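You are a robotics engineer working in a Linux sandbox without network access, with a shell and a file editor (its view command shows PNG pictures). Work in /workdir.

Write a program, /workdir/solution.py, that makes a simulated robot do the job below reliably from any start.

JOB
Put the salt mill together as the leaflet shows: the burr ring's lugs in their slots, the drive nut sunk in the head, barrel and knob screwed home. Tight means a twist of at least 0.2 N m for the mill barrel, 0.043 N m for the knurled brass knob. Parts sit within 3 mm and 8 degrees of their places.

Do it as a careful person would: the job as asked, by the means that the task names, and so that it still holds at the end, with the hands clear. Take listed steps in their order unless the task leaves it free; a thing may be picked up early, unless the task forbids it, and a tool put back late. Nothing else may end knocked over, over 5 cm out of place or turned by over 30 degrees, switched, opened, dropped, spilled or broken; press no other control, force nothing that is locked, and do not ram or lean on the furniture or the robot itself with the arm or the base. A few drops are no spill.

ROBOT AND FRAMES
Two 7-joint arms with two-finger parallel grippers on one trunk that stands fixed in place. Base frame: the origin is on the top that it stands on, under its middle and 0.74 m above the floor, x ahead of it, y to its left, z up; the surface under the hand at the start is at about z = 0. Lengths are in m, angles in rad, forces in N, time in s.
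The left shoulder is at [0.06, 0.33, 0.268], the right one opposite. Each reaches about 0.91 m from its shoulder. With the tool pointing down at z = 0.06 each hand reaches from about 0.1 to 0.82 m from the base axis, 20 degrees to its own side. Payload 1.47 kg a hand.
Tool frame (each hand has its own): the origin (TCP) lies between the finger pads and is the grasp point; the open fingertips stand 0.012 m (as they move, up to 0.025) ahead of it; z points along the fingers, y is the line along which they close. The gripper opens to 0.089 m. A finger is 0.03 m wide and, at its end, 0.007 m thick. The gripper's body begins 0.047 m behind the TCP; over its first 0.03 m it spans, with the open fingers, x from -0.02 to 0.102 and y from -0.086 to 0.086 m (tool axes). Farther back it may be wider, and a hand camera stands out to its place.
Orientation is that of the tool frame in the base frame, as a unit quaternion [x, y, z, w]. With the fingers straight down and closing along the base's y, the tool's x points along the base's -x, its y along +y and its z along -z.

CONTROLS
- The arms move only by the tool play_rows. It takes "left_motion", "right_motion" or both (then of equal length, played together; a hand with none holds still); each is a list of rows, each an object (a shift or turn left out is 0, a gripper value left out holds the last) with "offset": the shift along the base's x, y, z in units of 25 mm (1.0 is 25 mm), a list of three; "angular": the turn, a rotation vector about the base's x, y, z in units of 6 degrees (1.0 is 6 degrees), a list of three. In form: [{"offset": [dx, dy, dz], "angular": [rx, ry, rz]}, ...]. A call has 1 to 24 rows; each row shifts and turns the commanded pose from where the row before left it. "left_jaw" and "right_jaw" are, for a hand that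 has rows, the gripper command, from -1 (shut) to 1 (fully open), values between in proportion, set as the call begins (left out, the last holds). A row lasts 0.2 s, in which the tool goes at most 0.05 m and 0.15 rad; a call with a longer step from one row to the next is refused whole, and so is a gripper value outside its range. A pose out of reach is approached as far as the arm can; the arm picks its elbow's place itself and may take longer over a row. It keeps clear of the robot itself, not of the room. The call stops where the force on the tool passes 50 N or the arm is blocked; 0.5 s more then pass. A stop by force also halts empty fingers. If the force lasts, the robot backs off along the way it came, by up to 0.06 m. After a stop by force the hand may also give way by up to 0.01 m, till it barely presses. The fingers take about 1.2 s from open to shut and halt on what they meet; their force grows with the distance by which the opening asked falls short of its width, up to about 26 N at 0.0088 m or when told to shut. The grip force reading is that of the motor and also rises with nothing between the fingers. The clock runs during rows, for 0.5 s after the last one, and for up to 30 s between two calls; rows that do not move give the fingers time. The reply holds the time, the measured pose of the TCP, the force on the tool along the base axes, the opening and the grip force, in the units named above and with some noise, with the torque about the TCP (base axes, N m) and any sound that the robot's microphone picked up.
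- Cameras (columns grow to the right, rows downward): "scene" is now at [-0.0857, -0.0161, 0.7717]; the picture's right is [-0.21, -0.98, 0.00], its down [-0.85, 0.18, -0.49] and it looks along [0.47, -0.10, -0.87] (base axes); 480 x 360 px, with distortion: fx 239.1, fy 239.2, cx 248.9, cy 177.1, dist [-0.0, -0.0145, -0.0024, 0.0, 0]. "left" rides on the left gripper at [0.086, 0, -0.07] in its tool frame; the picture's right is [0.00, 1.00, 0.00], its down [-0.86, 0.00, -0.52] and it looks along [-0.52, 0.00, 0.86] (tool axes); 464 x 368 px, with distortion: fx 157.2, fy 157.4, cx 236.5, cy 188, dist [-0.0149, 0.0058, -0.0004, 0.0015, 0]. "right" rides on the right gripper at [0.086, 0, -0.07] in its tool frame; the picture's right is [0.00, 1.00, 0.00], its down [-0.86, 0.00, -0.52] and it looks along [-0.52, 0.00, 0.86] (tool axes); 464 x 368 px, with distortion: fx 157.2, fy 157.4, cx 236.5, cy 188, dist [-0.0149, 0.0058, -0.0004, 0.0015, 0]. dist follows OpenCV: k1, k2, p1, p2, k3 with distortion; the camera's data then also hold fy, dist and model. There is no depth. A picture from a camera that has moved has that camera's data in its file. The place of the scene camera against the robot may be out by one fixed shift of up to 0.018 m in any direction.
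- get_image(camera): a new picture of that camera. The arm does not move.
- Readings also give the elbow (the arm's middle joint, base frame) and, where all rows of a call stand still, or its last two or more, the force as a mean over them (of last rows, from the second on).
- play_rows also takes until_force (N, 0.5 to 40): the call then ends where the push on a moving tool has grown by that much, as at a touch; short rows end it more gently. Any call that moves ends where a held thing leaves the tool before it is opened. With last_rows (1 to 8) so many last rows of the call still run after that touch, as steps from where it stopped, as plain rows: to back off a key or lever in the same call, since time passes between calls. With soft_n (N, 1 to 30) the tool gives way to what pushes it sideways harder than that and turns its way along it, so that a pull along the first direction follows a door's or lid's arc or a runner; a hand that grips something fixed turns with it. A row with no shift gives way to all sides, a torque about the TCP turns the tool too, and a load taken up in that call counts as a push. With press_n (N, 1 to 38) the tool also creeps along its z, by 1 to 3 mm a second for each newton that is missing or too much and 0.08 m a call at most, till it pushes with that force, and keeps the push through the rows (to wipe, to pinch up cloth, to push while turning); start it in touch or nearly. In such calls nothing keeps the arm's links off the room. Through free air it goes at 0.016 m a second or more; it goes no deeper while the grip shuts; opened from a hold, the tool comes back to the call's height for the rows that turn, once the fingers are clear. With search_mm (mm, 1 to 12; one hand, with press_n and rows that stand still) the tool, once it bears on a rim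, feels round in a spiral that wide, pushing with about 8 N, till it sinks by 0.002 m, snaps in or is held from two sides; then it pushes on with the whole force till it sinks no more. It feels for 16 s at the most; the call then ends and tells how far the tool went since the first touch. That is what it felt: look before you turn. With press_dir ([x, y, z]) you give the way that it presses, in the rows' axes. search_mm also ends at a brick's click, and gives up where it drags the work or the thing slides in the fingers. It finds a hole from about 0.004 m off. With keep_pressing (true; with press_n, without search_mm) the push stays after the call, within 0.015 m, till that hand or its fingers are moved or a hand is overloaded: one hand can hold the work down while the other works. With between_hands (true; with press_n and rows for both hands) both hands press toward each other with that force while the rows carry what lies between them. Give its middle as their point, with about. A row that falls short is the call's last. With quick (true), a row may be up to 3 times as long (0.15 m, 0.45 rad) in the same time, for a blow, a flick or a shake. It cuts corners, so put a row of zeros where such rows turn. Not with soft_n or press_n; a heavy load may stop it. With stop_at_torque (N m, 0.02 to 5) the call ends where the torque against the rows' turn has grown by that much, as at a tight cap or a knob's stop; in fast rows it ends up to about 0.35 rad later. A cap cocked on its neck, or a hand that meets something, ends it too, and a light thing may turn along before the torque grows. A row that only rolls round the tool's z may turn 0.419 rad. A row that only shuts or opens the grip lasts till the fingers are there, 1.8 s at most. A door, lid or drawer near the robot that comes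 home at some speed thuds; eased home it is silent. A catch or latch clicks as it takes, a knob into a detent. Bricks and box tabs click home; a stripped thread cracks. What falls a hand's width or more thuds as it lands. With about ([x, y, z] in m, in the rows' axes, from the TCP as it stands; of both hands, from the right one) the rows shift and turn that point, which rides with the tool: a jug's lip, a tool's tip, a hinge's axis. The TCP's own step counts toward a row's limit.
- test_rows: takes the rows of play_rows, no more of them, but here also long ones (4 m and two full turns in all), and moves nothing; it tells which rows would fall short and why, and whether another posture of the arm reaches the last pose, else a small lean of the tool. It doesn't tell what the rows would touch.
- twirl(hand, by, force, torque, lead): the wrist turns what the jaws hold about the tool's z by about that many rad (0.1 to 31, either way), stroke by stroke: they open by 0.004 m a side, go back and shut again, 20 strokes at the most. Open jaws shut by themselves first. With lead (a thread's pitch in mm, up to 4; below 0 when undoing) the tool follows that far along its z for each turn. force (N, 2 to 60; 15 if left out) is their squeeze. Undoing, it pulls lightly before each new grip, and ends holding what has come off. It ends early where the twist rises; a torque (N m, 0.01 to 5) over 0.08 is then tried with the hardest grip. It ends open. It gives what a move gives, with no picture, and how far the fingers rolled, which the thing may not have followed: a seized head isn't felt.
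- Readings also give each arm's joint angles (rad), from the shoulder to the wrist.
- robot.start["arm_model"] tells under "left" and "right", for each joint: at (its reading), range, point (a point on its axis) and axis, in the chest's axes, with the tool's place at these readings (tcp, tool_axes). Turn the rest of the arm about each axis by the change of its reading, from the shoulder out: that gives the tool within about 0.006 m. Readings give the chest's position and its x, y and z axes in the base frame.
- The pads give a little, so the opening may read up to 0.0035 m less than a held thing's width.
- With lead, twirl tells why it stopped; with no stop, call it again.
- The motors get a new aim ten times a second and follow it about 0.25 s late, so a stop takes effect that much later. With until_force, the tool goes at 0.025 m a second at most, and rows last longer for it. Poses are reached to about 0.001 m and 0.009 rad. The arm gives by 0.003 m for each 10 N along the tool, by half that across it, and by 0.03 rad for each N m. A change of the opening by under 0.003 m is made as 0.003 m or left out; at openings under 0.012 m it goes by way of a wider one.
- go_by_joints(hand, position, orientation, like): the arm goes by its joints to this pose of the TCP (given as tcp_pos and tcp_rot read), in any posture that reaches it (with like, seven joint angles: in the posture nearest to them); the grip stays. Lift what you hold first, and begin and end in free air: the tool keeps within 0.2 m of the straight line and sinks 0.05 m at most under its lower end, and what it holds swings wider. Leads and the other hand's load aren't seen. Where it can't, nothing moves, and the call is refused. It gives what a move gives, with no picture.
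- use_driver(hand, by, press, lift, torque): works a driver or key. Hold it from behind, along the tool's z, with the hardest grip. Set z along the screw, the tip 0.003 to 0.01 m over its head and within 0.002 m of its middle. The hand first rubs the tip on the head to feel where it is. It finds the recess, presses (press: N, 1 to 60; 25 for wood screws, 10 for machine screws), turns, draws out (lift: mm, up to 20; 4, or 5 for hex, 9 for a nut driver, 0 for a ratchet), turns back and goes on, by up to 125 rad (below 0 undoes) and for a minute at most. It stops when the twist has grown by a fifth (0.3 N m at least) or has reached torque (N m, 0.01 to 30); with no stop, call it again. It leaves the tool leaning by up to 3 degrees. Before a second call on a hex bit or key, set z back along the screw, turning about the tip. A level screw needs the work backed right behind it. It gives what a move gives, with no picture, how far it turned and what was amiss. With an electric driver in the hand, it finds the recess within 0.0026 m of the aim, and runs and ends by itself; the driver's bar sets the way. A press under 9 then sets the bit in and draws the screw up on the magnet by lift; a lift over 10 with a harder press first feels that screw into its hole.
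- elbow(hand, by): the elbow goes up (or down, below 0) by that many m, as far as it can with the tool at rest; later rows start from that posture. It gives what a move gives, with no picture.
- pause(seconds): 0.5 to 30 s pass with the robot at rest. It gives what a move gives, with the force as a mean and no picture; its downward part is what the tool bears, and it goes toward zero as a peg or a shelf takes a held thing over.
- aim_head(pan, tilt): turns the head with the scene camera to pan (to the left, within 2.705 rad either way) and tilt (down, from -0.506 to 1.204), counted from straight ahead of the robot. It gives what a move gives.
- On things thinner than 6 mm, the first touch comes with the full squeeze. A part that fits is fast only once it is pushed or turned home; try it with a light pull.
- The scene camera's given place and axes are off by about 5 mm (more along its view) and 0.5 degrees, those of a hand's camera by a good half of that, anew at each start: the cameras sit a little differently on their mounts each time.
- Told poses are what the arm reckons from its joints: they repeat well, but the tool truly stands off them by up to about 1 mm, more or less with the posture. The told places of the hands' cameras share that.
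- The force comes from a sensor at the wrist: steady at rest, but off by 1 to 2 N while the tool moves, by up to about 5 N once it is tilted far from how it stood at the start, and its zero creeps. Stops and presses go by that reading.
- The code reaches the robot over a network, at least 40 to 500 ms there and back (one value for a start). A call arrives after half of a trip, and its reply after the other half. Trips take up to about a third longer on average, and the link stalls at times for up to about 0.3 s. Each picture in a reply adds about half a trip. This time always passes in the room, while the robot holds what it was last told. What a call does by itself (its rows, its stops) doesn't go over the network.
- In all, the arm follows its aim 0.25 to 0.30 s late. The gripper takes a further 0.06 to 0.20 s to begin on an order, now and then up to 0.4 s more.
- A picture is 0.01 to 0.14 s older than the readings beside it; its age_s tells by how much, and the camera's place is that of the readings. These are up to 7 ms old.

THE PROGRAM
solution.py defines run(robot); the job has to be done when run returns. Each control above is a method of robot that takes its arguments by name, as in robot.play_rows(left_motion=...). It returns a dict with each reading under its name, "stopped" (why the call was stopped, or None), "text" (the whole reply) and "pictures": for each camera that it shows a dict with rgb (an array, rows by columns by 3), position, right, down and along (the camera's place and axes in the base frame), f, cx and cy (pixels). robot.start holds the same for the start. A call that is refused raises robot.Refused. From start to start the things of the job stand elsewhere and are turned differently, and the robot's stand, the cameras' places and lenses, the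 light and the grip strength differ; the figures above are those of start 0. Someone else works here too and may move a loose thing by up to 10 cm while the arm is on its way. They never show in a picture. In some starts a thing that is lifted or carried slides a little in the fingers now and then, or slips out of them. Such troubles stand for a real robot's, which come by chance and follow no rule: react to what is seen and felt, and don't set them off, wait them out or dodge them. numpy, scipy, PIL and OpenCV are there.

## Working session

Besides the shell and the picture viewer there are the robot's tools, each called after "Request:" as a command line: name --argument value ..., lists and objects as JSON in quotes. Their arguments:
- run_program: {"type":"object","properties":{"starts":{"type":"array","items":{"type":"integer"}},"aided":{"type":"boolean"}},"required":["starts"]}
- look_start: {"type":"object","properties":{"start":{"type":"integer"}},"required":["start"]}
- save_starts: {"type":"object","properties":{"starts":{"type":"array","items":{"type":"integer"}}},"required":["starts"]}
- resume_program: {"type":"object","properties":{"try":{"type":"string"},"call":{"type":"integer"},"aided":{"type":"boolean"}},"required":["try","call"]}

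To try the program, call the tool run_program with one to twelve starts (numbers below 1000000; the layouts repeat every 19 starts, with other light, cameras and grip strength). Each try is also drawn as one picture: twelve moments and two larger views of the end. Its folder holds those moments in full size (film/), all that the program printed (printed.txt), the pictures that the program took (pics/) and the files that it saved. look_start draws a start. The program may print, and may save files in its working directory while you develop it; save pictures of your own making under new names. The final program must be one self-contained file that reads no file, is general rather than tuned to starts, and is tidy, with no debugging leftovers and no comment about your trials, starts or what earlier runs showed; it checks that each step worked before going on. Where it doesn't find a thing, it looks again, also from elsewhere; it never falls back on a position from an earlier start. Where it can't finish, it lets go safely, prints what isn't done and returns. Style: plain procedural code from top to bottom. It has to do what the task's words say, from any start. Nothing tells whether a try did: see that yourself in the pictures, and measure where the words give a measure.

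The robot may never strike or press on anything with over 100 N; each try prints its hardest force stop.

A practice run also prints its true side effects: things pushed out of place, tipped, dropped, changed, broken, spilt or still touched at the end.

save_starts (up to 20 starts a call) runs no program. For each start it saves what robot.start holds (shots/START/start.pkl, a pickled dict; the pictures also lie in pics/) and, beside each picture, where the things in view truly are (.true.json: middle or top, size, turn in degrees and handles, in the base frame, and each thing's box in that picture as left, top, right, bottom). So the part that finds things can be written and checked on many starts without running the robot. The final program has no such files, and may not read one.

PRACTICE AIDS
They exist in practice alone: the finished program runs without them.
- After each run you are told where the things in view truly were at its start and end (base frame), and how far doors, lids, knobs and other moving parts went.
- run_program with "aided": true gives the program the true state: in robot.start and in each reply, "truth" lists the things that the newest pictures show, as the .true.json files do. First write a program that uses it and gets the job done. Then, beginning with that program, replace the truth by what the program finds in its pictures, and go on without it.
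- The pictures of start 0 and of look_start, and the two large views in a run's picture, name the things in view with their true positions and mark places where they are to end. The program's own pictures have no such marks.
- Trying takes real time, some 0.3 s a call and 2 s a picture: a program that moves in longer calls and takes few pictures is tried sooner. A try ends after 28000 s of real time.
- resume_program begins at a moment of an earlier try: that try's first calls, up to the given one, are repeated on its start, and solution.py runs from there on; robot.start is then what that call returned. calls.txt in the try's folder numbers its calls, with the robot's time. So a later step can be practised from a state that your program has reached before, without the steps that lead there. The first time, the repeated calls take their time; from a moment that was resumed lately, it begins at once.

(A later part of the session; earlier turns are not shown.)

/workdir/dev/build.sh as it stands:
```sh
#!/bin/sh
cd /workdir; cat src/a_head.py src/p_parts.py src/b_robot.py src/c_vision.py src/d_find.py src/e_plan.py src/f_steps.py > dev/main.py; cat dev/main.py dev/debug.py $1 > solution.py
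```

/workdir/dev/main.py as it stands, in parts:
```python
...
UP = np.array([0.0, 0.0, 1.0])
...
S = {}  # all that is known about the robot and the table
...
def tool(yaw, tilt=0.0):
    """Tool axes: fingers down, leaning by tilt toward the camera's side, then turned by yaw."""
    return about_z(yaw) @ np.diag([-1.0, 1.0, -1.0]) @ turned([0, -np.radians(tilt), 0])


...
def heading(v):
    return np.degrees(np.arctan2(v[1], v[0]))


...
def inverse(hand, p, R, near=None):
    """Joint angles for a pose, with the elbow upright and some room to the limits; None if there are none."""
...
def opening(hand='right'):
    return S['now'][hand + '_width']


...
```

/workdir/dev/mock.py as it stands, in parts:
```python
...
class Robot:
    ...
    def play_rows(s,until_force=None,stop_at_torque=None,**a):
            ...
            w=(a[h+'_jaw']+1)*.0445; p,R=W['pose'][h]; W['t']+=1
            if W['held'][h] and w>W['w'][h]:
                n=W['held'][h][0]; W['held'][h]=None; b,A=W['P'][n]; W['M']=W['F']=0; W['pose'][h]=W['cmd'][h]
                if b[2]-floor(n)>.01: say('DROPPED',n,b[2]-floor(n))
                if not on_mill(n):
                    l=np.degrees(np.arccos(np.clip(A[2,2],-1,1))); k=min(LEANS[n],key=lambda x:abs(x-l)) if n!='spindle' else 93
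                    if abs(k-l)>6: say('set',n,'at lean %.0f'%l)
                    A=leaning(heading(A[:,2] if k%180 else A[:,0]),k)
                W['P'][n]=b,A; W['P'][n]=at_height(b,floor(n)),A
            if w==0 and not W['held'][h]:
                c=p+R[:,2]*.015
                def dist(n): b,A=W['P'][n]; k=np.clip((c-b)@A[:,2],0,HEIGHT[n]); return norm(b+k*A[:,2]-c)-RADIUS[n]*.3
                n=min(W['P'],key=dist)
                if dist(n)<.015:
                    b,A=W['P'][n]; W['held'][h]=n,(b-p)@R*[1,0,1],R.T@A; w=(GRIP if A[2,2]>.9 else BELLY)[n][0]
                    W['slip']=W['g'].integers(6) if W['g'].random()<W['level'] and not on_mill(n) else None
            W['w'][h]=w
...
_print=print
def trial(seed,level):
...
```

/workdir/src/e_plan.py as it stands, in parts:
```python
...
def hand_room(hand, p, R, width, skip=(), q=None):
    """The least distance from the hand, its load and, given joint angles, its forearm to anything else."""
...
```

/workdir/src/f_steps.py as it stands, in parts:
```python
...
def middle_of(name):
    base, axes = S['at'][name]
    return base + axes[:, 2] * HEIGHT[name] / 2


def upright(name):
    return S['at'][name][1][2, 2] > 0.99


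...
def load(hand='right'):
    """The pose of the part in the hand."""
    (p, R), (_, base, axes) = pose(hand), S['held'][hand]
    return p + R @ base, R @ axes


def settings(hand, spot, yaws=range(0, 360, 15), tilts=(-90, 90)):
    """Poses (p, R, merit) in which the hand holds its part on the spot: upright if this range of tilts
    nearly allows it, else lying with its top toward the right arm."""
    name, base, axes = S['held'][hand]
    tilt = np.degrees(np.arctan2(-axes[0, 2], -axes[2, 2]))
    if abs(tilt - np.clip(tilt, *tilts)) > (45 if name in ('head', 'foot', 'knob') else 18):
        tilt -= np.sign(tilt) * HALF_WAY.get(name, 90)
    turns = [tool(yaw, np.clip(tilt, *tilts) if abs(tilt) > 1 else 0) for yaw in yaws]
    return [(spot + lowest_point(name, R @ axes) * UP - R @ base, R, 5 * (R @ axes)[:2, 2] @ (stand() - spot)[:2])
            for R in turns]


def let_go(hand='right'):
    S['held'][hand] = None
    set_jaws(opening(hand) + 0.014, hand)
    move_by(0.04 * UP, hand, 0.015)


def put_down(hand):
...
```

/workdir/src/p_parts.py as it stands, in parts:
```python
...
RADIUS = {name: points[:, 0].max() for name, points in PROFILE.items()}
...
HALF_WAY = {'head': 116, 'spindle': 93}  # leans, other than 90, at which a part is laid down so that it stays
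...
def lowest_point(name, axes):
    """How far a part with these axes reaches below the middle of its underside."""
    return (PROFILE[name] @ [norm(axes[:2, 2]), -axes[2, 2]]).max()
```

View /workdir/pics/v.png

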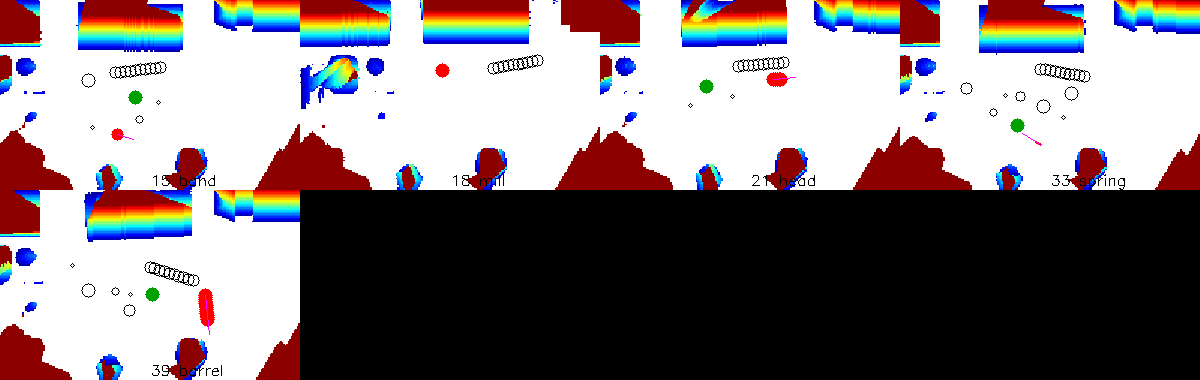

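```bash
cd /workdir; cat > dev/md.py <<'E'
import sys; sys.argv+=['']
src=open('/workdir/dev/mock.py').read().split("if __name__")[0]; exec(src)
seen=collections.Counter()
def tilt_of(R): return round(np.degrees(np.arctan2(-R[2,0],-R[2,2])))
_g=grasps
def grasps(hand,name,tilts,*a):
    global ranked
    if name==sys.argv[3] and not upright(name) and tilts and seen[name]<int(sys.argv[4]):
        seen[name]+=1; _r=ranked
        def ranked(hand,options,width,skip):
            u=_r(hand,options,width,skip); m={tilt_of(R):k for k,p,R,q in u}
            _print(hand,middle_of(name)[:2],'dir %.0f lean %.0f'%(heading(S['at'][name][1][:,2]),np.degrees(np.arccos(S['at'][name][1][2,2]))),*['%d:%.0f,%s,%s'%(tilt_of(R),hand_room(hand,p,R,width,skip)*1000,'ik' if inverse(hand,p,R) is not None else '--','%.1f'%m[tilt_of(R)] if tilt_of(R) in m else '') for p,R,_ in options[:8]]); return u
        u=_g(hand,name,tilts,*a); ranked=_r; return u
    return _g(hand,name,tilts,*a)
trial(int(sys.argv[1]),float(sys.argv[2]))
E
export OMP_NUM_THREADS=1; (python dev/md.py 15 0.1 band 4;  python dev/md.py 39 0.1 barrel 2; python dev/md.py 33 0.1 spring 3 ) > /tmp/a.txt & (python dev/md.py 31 0.1 barrel 4; python dev/md.py 42 0.1 head 5; python dev/md.py 21 0.1 head 2) > /tmp/b.txt; wait; cat /tmp/a.txt /tmp/b.txt | grep -v "^[0-9]"; python - <<'E'
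import pickle,numpy as np
print(np.round(pickle.load(open('/workdir/shots/0/start.pkl','rb'))['arm_model']['right']['range'],2).tolist())
E
```

```text
right [0.33 0.05] dir -113 lean 90 -52:-15,ik, -45:-5,ik, 38:-4,ik, -35:8,ik,-8.4 28:-3,ik, -2:16,ik,-3.9 2:14,ik,-6.7
right [ 0.18 -0.03] dir -105 lean 90 -52:30,--, -45:35,--, 38:27,--, -35:40,--, 28:43,--, -2:42,ik,-3.0 2:42,ik,-6.0
right [ 0.18 -0.03] dir -105 lean 90 -52:30,--, -45:35,--, 38:27,--, -35:40,--, 28:42,--, -2:41,ik,-3.0 2:41,ik,-6.0
right [ 0.18 -0.03] dir -105 lean 90 -52:31,--, -45:35,--, 38:27,--, -35:40,--, 28:43,--, -2:41,ik,-3.0 2:41,ik,-6.0
right [ 0.25 -0.39] dir -174 lean 92 -52:-18,--, -45:-12,--, 38:-8,--, -35:-5,--, 28:-5,--, -2:53,--, 2:27,--,
left [ 0.25 -0.39] dir -174 lean 92 -52:-101,--, -45:-95,--, 38:-86,--, -35:-80,--, 28:-65,--, -2:-1,--, 2:-42,--,
right [ 0.15 -0.11] dir 59 lean 90 -50:-28,--, -45:-32,--,
right [ 0.15 -0.11] dir 59 lean 90 -52:-28,--, -45:-32,--, 38:-28,ik, -35:-25,--, 28:-16,ik, -2:-5,--, 2:32,--,
left [ 0.15 -0.11] dir 59 lean 90 -52:-28,ik, -45:-32,ik, 38:-28,ik, -35:-25,ik, 28:-16,ik, -2:-89,ik, 2:-42,ik,
right [ 0.35 -0.18] dir 0 lean 180 -52:41,ik,-3.4 -52:53,ik,-3.4 -52:45,--,-3.4 -52:43,ik,-3.4 -52:40,ik,-3.4 -52:40,ik,-3.4 -52:40,ik,-3.4 -52:38,ik,-3.4
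right [ 0.25 -0.2 ] dir 180 lean 92 -52:23,--, -45:25,--, 38:20,--, -35:28,--, 28:30,--, -2:32,ik,-4.4 2:32,ik,-5.9
right [ 0.25 -0.2 ] dir 180 lean 92 -52:21,--, -45:23,--, 38:20,--, -35:27,--, 28:29,--, -2:31,ik,-4.6 2:31,ik,-6.1
right [ 0.25 -0.2 ] dir 180 lean 92 -52:21,--, -45:23,--, 38:20,--, -35:27,--, 28:28,--, -2:30,ik,-4.6 2:30,ik,-6.1
right [0.31 0.14] dir 0 lean 180 -52:30,ik,-5.1 -52:32,ik,-5.1 -52:32,ik,-5.1 -52:6,ik,-5.1 -52:-6,ik,-5.1 -52:8,ik,-5.1 -52:32,ik,-5.1 -52:32,ik,-5.1
right [ 0.3  -0.18] dir -150 lean 116 -52:6,--, -45:22,--, 38:28,--, -35:47,--, 28:50,--, -2:54,ik,-3.4 2:54,--,
right [ 0.3  -0.18] dir -150 lean 116 -52:7,--, -45:23,--, 38:28,--, -35:47,--, 28:50,--, -2:54,ik,-3.3 2:54,--,
right [ 0.3  -0.18] dir -150 lean 116 -52:6,--, -45:22,--, 38:28,--, -35:47,--, 28:50,--, -2:54,ik,-3.4 2:54,--,
right [ 0.3  -0.18] dir -150 lean 116 -52:6,--, -45:22,--, 38:28,--, -35:47,--, 28:50,--, -2:54,ik,-3.3 2:54,--,
right [ 0.4  -0.27] dir -85 lean 116 -52:-4,ik, -45:-4,ik, 38:-3,ik, -35:-2,ik, 28:-2,ik, -2:-2,ik, 2:-2,ik,
left [ 0.4  -0.27] dir -85 lean 116 -52:-4,--, -45:-4,--, 38:-3,--, -35:-2,--, 28:-2,--, -2:-2,ik, 2:-2,ik,
[[-3.05, 3.05], [-2.02, 2.06], [-3.05, 3.05], [-0.05, 3.16], [-3.05, 3.05], [-1.66, 3.11], [-3.05, 3.05]]
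```

```bash
cd /workdir; python - <<'E'
s=open('src/f_steps.py').read()
def sub(a,b,new):
    global s
    i=s.index(a); j=s.index(b,i+1); s=s[:i]+new+s[j:]
sub("def settings","def let_go",'''def settings(hand, spot, yaws=range(0, 360, 15), tilts=(-90, 90)):
    """Poses (p, R, merit) in which the hand holds its part on the spot: upright if this range of tilts
    nearly allows it, else lying so that the right hand can tip it up next."""
    name, base, axes = S['held'][hand]
    tilt = np.degrees(np.arctan2(-axes[0, 2], -axes[2, 2]))
    lying = abs(tilt - np.clip(tilt, *tilts)) > (35 if name in ('head', 'foot', 'band') else 18)
    if lying:
        tilt -= np.sign(tilt) * HALF_WAY.get(name, 90)
    options = []
    for yaw in yaws:
        R = tool(yaw, np.clip(tilt, *tilts) if abs(tilt) > 1 else 0)
        tipping = spot + RADIUS[name] * UP + 0.02 * UP, tool(heading(R @ axes[:, 2]), -50), 0
        for merit, *_ in ranked('right', [tipping], opening(hand) + 0.016, ()) if lying else [[0]]:
            options.append((spot + lowest_point(name, R @ axes) * UP - R @ base, R, merit))
    return options


''')
open('src/f_steps.py','w').write(s)
E
export OMP_NUM_THREADS=1; python dev/mock.py 18 19 0.1 -v | cut -c1-150 | uniq | head -40
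```

```text
    fetch foot True
    FELL ring 180 [ 298.38 -206.  ]
ring: the held thing left the tool
    trouble the held thing left the tool
    search_table ring True
    fetch ring True
    FELL ring 0 [ 315.84 -187.16]
ring: the held thing left the tool
    trouble the held thing left the tool
    search_table ring True
    fetch barrel True
    fetch band True
    fetch bush True
    DROPPED bush 0.10399999999999997
    DROPPED head 0.10799999999999998
    DROPPED nut 0.139
screwing of the knob: the grip on the head failed
    trouble the grip on the head failed
screwing of the knob: the grip on the head failed
    trouble the grip on the head failed
screwing of the knob: the grip on the head failed
    trouble the grip on the head failed
screwing of the knob: the grip on the head failed
    trouble the grip on the head failed
screwing of the knob: the grip on the head failed
    trouble the grip on the head failed
screwing of the knob: the grip on the head failed
    trouble the grip on the head failed
Not done: screwing of the knob
18 L7 FAIL t1341 FELL ring 180 [ 298.38 -206.  ]; FELL ring 0 [ 315.84 -187.16]; DROPPED nut 0.139; trouble the grip on the head failed 
```

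```bash
cd /workdir; sed -i "s/                W\['P'\]\[n\]=b,A; W\['P'\]\[n\]=at_height(b,floor(n)),A/                W['P'][n]=b,A; W['P'][n]=at_height(W['P']['foot'][0] if on_mill(n) else b,floor(n)),A/" dev/mock.py; awk '/SEATED spindle/{n++} n==1' runs/018_start21/log.txt | head -48 | cut -c1-130 | sed 's/F .*Mz [-0-9.]* //'; ls runs/018_start21 | grep _2_ | head -14 | tr '\n' ' '
```

```text
SEATED spindle [-0.12 -0.07  0.7 ] 0.36 (373,-38 y-60 t0 z4)
  101 t148 r look_down/approach/travel [381.5 -50.7 260.2] y-60 t-75 w18.8 q3 0.0 q7 -2.4  
  102 t152 r approach/travel/swing [310.9 -94.8 260.5] y-137 t0 w18.8 q3 0.0 q7 -0.0  
  104 t153 r look_down/approach/travel [310.8 -95.3 130.6] y-137 t0 w18.8 q3 0.0 q7 -0.0  
  cand foot [372.66 -36.92] lean 0 sc 0.63 su 0.49 q 0.37 (373,-38 y-126 t0 z0)
MILL foot [372.66 -36.92] true (373,-38 y-126 t0 z0) | spindle [0. 0.] 0.44 (373,-38 y-60 t0 z4) spindle (373,-38 y-60 t0 z4) slot
  109 t157 r look_down/approach/travel [310.5 -95.9 229.8] y-137 t-0 w18.8 q3 0.0 q7 -0.0  
  110 t159 r approach/travel/swing [367.6  52.2 229.3] y-129 t-0 w18.8 q3 0.1 q7 0.0  
  112 t160 r look_down/approach/travel [367.4  52.4  71.5] y-129 t0 w18.8 q3 -0.0 q7 0.0  
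  117 t164 r look_down/approach/travel [367.2  53.4 169.5] y-129 t-0 w18.8 q3 0.0 q7 0.0  
  118 t168 r approach/travel/swing [421.5 116.3 169.6] y96 t0 w18.8 q3 -0.0 q7 2.3  
  120 t169 r look_down/approach/travel [422.1 116.9  71. ] y96 t-0 w18.8 q3 -0.0 q7 2.3  
  125 t172 r look_down/approach/travel [421.5 116.1 169. ] y96 t0 w18.8 q3 -0.0 q7 2.3  
  126 t175 r approach/travel/swing [425.3 120.4 169.5] y-174 t0 w18.8 q3 0.0 q7 0.8  
  128 t176 r look_down/approach/travel [426.  120.9  71.3] y-174 t0 w18.8 q3 0.0 q7 0.8  
  133 t179 r look_down/approach/travel [425.2 120.6 169.2] y-174 t0 w18.8 q3 0.0 q7 0.8  
  134 t182 r approach/travel/swing [421.  124.4 169.5] y-84 t0 w18.8 q3 0.0 q7 -0.8  
  136 t183 r look_down/approach/travel [421.4 124.7  71.4] y-84 t0 w18.8 q3 0.1 q7 -0.8  
  141 t186 r look_down/approach/travel [421.  123.8 169.6] y-84 t-0 w18.8 q3 0.1 q7 -0.8  
  142 t189 r approach/travel/swing [417.9 119.7 169.6] y6 t-0 w18.8 q3 0.1 q7 -2.3  
  144 t190 r look_down/approach/travel [417.3 120.   71.7] y6 t-0 w18.8 q3 0.1 q7 -2.3  
  cand spring [352.2 -62.2] lean 90 sc 0.84 su 0.32 q 0.29 (421,120 y18 t90 z0)
  cand spring [424.3 114. ] lean 0 sc 0.65 su 0.30 q 0.23 (421,120 y18 t90 z0)
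  cand spring [320.5 364.2] lean 90 sc 0.28 su 0.26 q 0.12 (421,120 y18 t90 z0)
  cand spring [ 297.1 -140.6] lean 90 sc 0.26 su 0.25 q 0.11 (421,120 y18 t90 z0)
  149 t195 r look_down/approach/travel [417.7 119.7 199.3] y6 t-0 w18.8 q3 0.1 q7 -2.3  
  150 t198 r approach/travel/swing [ 289.1 -119.9  199.8] y-137 t-0 w18.8 q3 0.0 q7 -0.0  
  152 t199 r look_down/approach/travel [ 289.2 -119.8  171. ] y-137 t-0 w18.8 q3 0.0 q7 -0.0  
  157 t202 r look_down/approach/travel [ 289.2 -119.8  171.2] y-137 t-0 w18.8 q3 0.0 q7 -0.0  
  158 t204 r approach/travel/swing [ 276.1 -105.2  169.6] y147 t0 w18.8 q3 -0.0 q7 1.4  
  160 t206 r look_down/approach/travel [ 275.9 -105.3   71.3] y147 t-0 w18.8 q3 -0.0 q7 1.4  
  165 t209 r look_down/approach/travel [ 275.5 -106.   169.7] y147 t0 w18.8 q3 -0.0 q7 1.4  
  166 t212 r approach/travel/swing [ 395.9 -138.1  169.8] y-122 t-0 w18.8 q3 -0.0 q7 -0.5  
  168 t213 r look_down/approach/travel [ 396.2 -138.1   71.1] y-123 t0 w18.8 q3 -0.0 q7 -0.5  
  173 t216 r look_down/approach/travel [ 395.5 -138.5  229.5] y-122 t-0 w18.8 q3 -0.0 q7 -0.5  
  174 t218 r approach/travel/swing [279.9 -11.6 229.8] y-152 t0 w18.8 q3 -0.0 q7 0.5  
  176 t220 r look_down/approach/travel [279.3 -11.8  70.6] y-153 t0 w18.8 q3 0.0 q7 0.5  
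  181 t223 r look_down/approach/travel [280.  -12.5 170.2] y-153 t-0 w18.8 q3 0.0 q7 0.5  
  182 t226 r approach/travel/swing [ 302.4 -134.6  169.6] y-62 t-0 w18.8 q3 -0.0 q7 -1.4  
  184 t228 r look_down/approach/travel [ 301.5 -134.8   70.6] y-63 t0 w18.8 q3 -0.0 q7 -1.4  
  189 t231 r search_table/overview/rise [ 301.8 -135.   259.2] y-62 t-0 w18.8 q3 -0.0 q7 -1.4  
  190 t233 r search_table/overview/set_jaws [ 302.1 -134.9  259.3] y-62 t-0 w88.5 q3 -0.0 q7 -1.4  
  191 t238 r search_table/overview/swing [ 360.5 -234.6  259.8] y90 t-15 w88.5 q3 0.0 q7 2.1  
  194 t244 r search_table/overview/swing [ 327.2 -585.9  259.7] y-120 t-15 w88.5 q3 -0.1 q7 -2.0  
  197 t252 r search_table/overview/swing [ 232.8 -484.2  260.8] y60 t-15 w88.5 q3 0.0 q7 1.7  
  200 t256 r search_table/overview/swing [ 494.6 -560.   260.5] y-180 t-15 w88.5 q3 -0.0 q7 -0.6  
  203 t259 r search_table/overview/swing [ 494.7 -329.4  260.8] y-180 t-15 w88.5 q3 0.0 q7 -0.0  
  206 t263 r search_table/overview/swing [ 495.7 -100.9  259.7] y180 t-15 w88.5 q3 0.0 q7 0.6  
0107_2_measure_mill.pkl 0115_2_look_closely.pkl 0123_2_look_round.pkl 0131_2_look_round.pkl 0139_2_look_round.pkl 0147_2_look_round.pkl 0155_2_look_closely.pkl 0163_2_look_round.pkl 0171_2_look_round.pkl 0179_2_look_round.pkl 0187_2_look_round.pkl 0193_2_overview.pkl 0196_2_overview.pkl 0199_2_overview.pkl 
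```

```bash
cd /workdir; wc -l src/*; cat src/a_head.py src/p_parts.py src/b_robot.py
```

```text
   66 src/a_head.py
  115 src/b_robot.py
  154 src/c_vision.py
  158 src/d_find.py
  177 src/e_plan.py
  569 src/f_steps.py
   63 src/p_parts.py
 1302 total
"""Assembles the salt mill in the leaflet's order.

The right hand finds the parts with its camera, sets the foot on a free spot and builds on it.
The left hand fetches what the right one cannot reach and holds the head while the knob is tightened.
Lengths are in m and angles in degrees unless said otherwise; joint angles are in rad.
"""
import cv2
import numpy as np
from scipy import ndimage, optimize
from scipy.spatial.transform import Rotation

MM = 0.001
UP = np.array([0.0, 0.0, 1.0])
LEVEL = np.eye(3)[:2]
HANDS = ('left', 'right')
S = {}  # all that is known about the robot and the table


# ---------------------------------------------------------------- geometry

def turned(vector):
    """The rotation matrix of a rotation vector in rad."""
    return cv2.Rodrigues(np.asarray(vector, float))[0]


def turn_of(R):
    return Rotation.from_matrix(R).as_rotvec()


def about_z(angle):
    return turned(UP * np.radians(angle))


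def tool(yaw, tilt=0.0):
    """Tool axes: fingers down, leaning by tilt toward the camera's side, then turned by yaw."""
    return about_z(yaw) @ np.diag([-1.0, 1.0, -1.0]) @ turned([0, -np.radians(tilt), 0])


def leaning(direction, lean):
    """The axes of a part whose top leans over toward this direction."""
    return about_z(direction) @ turned([0, np.radians(lean), 0])


def yaw_of(R):
    return np.degrees(np.arctan2(-R[0, 1], R[1, 1]))


def heading(v):
    return np.degrees(np.arctan2(v[1], v[0]))


def wrapped(angle, period=360):
    return (angle + period / 2) % period - period / 2


def at_height(p, z):
    return np.array([p[0], p[1], z])


def norm(v):
    return np.linalg.norm(v, axis=-1)


def finger_end(width):
    """How far the fingers end ahead of the TCP at this opening."""
    return np.sqrt(0.055 ** 2 - (width / 2 - 0.009) ** 2) - 0.030


# ---------------------------------------------------------------- the parts, in the leaflet's order

STEPS = ['foot', 'spindle', 'spring', 'ring', 'barrel', 'screwing of the barrel', 'band', 'bush', 'head', 'nut',
         'knob', 'screwing of the knob']

# Half cross-sections as (radius, height) in mm.
PROFILE = {name: np.array(points) * MM for name, points in {
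    'foot': [(0, 0), (29, 0), (29, 18), (20.5, 18), (20.5, 30), (17.7, 30), (17.7, 14), (10.7, 14), (10.7, 4), (0, 4)],
    'spindle': [(0, 0), (9.8, 0), (9.8, 9), (5.5, 24), (2.6, 24), (2.6, 161), (1.5, 163), (0, 163)],
    'spring': [(4.4, 0), (6, 0), (6, 24), (4.4, 24)],
    'ring': [(10.5, 0), (16.3, 0), (16.3, 28), (6.8, 28), (6.8, 14)],
    'barrel': [(22, 0), (28.6, 0), (28.6, 12), (25.3, 35), (25.1, 62), (27.3, 80), (27.2, 85), (22.2, 85), (22.2, 97),
               (15.3, 97), (15.3, 30)],
    'band': [(22.9, 0), (27.3, 0), (27.3, 8), (22.9, 8)],
    'bush': [(4, 0), (14.7, 0), (14.7, 8), (17.9, 8), (17.9, 18), (4, 18)],
    'head': [(23, 0), (27.5, 0), (29.2, 8), (29, 18), (25.5, 28), (19, 37), (10.3, 37), (10.3, 31), (4, 31),
             (4, 14), (23, 14)],
    'nut': [(3, 0), (10, 0), (10, 14), (3, 14)],
    'knob': [(2.3, 0), (7.8, 0), (10.6, 5), (10.6, 12), (9.3, 16), (5, 20), (0, 20), (0, 11), (2.3, 11)],
}.items()}
RADIUS = {name: points[:, 0].max() for name, points in PROFILE.items()}
HEIGHT = {name: points[:, 1].max() for name, points in PROFILE.items()}

# Height of each part's underside in the finished mill.
SEAT = {'foot': 0.0, 'spindle': 0.004, 'spring': 0.028, 'ring': 0.014, 'barrel': 0.018, 'band': 0.103,
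        'bush': 0.107, 'head': 0.111, 'nut': 0.142, 'knob': 0.156}

# How far above its seat a part may stop when it is lowered, before it is turned.
SLACK = {'spindle': 0.005, 'spring': 0.012, 'ring': 0.018, 'barrel': 0.007, 'band': 0.004, 'bush': 0.004,
         'head': 0.0022, 'nut': 0.013, 'knob': 0.008}
BARREL_TORQUE, KNOB_TORQUE = 0.26, 0.075  # N m, with a margin over what counts as tight
FULL_STROKE = 285  # what the wrist can turn in one go
SLANT = 38  # the tool's tilt with which the spindle passes the palm while a part is lowered to the foot

# Width where a part is gripped, and the height of the fingers' ends on it.
GRIP = {'foot': (0.058, 0.004), 'spindle': (0.005, 0.100), 'spring': (0.0115, 0.011), 'ring': (0.032, 0.0195),
        'barrel': (0.043, 0.087), 'band': (0.054, 0.002), 'bush': (0.035, 0.0095), 'head': (0.057, 0.004),
        'nut': (0.019, 0.0075), 'knob': (0.0206, 0.004)}

# The leans at which each part can rest on the table.
LEANS = {'foot': (0, 90, 125, 180), 'spindle': (90, 93), 'spring': (0, 90), 'ring': (0, 90, 180), 'barrel': (0, 92, 180),
         'band': (0, 90), 'bush': (0, 61, 90, 180), 'head': (0, 84, 116, 180), 'nut': (0, 90), 'knob': (0, 88, 132, 180)}
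HALF_WAY = {'head': 116, 'spindle': 93}  # leans, other than 90, at which a part is laid down so that it stays
REST_HEIGHT = 0.027  # of the spindle's axis when it lies level on its rest

# Width and height of the place where a part that has fallen over is gripped.
BELLY = {'foot': (0.058, 0.013), 'spindle': (0.005, 0.100), 'spring': (0.0115, 0.020), 'ring': (0.032, 0.026),
         'barrel': (0.050, 0.052), 'band': (0.053, 0.004), 'bush': (0.035, 0.015), 'head': (0.056, 0.015),
         'nut': (0.021, 0.010), 'knob': (0.0206, 0.012)}

# Straight edges that show how a part is turned: the angle after which they repeat, and their ends in mm.
MARKS = {'foot': (180, [((15.8, 5, 30), (19.9, 5, 30)), ((19.9, 5, 30), (19.9, 5, 19))]),
         'ring': (180, [((17, 3.5, 14), (20.5, 3.5, 14)), ((20.5, 3.5, 14), (20.5, 0, 14))]),
         'nut': (60, [((9.5, 0, 14), (9.5, 5.3, 14))])}
NUT_FLAT = [((-9.5, 0, 0), (-9.5, 5.5, 0)), ((-9.5, 5.5, 0), (-9.5, 5.5, 7)), ((-9.5, 5.5, 7), (-9.5, 5.5, 14)),
            ((-9.5, 5.5, 14), (-9.5, 0, 14))]  # all that shows of a nut on its side; the other faces mirror the table


def lowest_point(name, axes):
    """How far a part with these axes reaches below the middle of its underside."""
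    return (PROFILE[name] @ [norm(axes[:2, 2]), -axes[2, 2]]).max()


# ---------------------------------------------------------------- the arms

def call(control, **arguments):
    reply = getattr(S['robot'], control)(**arguments)
    if 'right_tcp_pos' in reply:
        S['now'] = reply
    return reply


def pose(hand='right'):
    return np.array(S['now'][hand + '_tcp_pos']), Rotation.from_quat(S['now'][hand + '_tcp_rot']).as_matrix()


def joints(hand='right'):
    return np.array(S['now'][hand + '_joint angles'])


def stand(hand='right'):
    """Where the arm stands on the table."""
    return at_height(S['arm'][hand]['point'][0], 0)


def forward(hand, q):
    """The TCP, the tool axes, and each joint's point and axis for these joint angles."""
    arm = S['arm'][hand]
    R, shift, points, axes = np.eye(3), np.array(S['now']['chest position']), [], []
    for point, axis, change in zip(arm['point'], arm['axis'], q - arm['at']):
        points.append(R @ point + shift)
        axes.append(R @ axis)
        R = R @ turned(axis * change)
        shift = points[-1] - R @ point
    return R @ arm['tcp'] + shift, R @ arm['tool_axes'].T, np.array(points), np.array(axes)


def inverse(hand, p, R, near=None):
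    """Joint angles for a pose, with the elbow upright and some room to the limits; None if there are none."""
    arm = S['arm'][hand]
    side = np.sign(arm['axis'][0][2])
    bearing = heading(p - 0.2 * R[:, 2] - arm['point'][0])
    q = near
    if q is None:
        q = np.radians([side * bearing, 0, 0, 115, 0, 70, side * wrapped(bearing - yaw_of(R) + 180)])
    for _ in range(30):
        tcp, axes, points, pins = forward(hand, q)
        error = np.r_[p - tcp, 0.2 * turn_of(R @ axes.T)]
        if norm(error) < 0.3 * MM:
            return q
        J = np.c_[np.cross(pins, tcp - points), 0.2 * pins].T * [1, 1, 0, 1, 1, 1, 1]
        step = J.T @ np.linalg.solve(J @ J.T + 1e-4 * np.eye(6), error)
        q = np.clip(q + step / max(1, abs(step).max() / 0.4), arm['range'][:, 0] + 0.03, arm['range'][:, 1] - 0.03)
    return None


def rows_through(poses):
    return [{'offset': list((b[0] - a[0]) / 0.025), 'angular': list(np.degrees(turn_of(b[1] @ a[1].T)) / 6)}
            for a, b in zip(poses, poses[1:])]


def follow(path, hand='right', **stops):
    """Moves through a list of poses. True if one of the asked-for stops ended it; any other stop is an error."""
    for first in range(0, len(path), 24):
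        poses = [S['aim'][hand]] + path[first:first + 24]
        reply = call('play_rows', **{hand + '_motion': rows_through(poses)}, **stops)
        why = reply['stopped'] or ('a pose is out of reach' if 'out of reach' in reply['text'] else '')
        S['aim'][hand] = pose(hand) if why else poses[-1]
        if "row's line" in why:
            start, way = poses[0][0], poses[-1][0] - poses[0][0]
            S['aim'][hand] = start + way * ((pose(hand)[0] - start) @ way) / (way @ way), poses[-1][1]
        if 'asked' in why:
            return True
        if why:
            raise RuntimeError(why)
    return False


def straight(start, goal, step=0.045):
    way, turn = goal[0] - start[0], turn_of(goal[1] @ start[1].T)
    count = int(max(norm(way) / step, norm(turn) / 0.14)) + 1
    return [(start[0] + way * k / count, turned(turn * k / count) @ start[1]) for k in range(1, count + 1)]


def move_to(p, hand='right', step=0.045, **stops):
    return follow(straight(S['aim'][hand], (p, S['aim'][hand][1]), step), hand, **stops)


def move_by(way, hand='right', step=0.02, **stops):
    return move_to(S['aim'][hand][0] + way, hand, step, **stops)


def twist(angle, step, sink=0.0, centre=None, **stops):
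    """Turns the right hand clockwise, seen from above, about an upright axis, sinking as it goes."""
    p, R = S['aim']['right']
    centre = p if centre is None else centre
    shares = np.linspace(0, 1, int(abs(angle) / step) + 2)[1:]
    return follow([(centre + about_z(-angle * k) @ (p - centre) - sink * k * UP, about_z(-angle * k) @ R)
                   for k in shares], **stops)


def set_jaws(width, hand='right'):
    call('play_rows', **{hand + '_motion': [{}], hand + '_jaw': float(np.clip(width / 0.0445 - 1, -1, 1))})


def opening(hand='right'):
    return S['now'][hand + '_width']


def force(hand='right'):
    return np.array(S['now'][hand + '_wrist_force'])


def tested(path, hand):
    """What the robot says about its reach along a path."""
    return call('test_rows', **{hand + '_motion': rows_through([S['aim'][hand]] + path)})['text']
```

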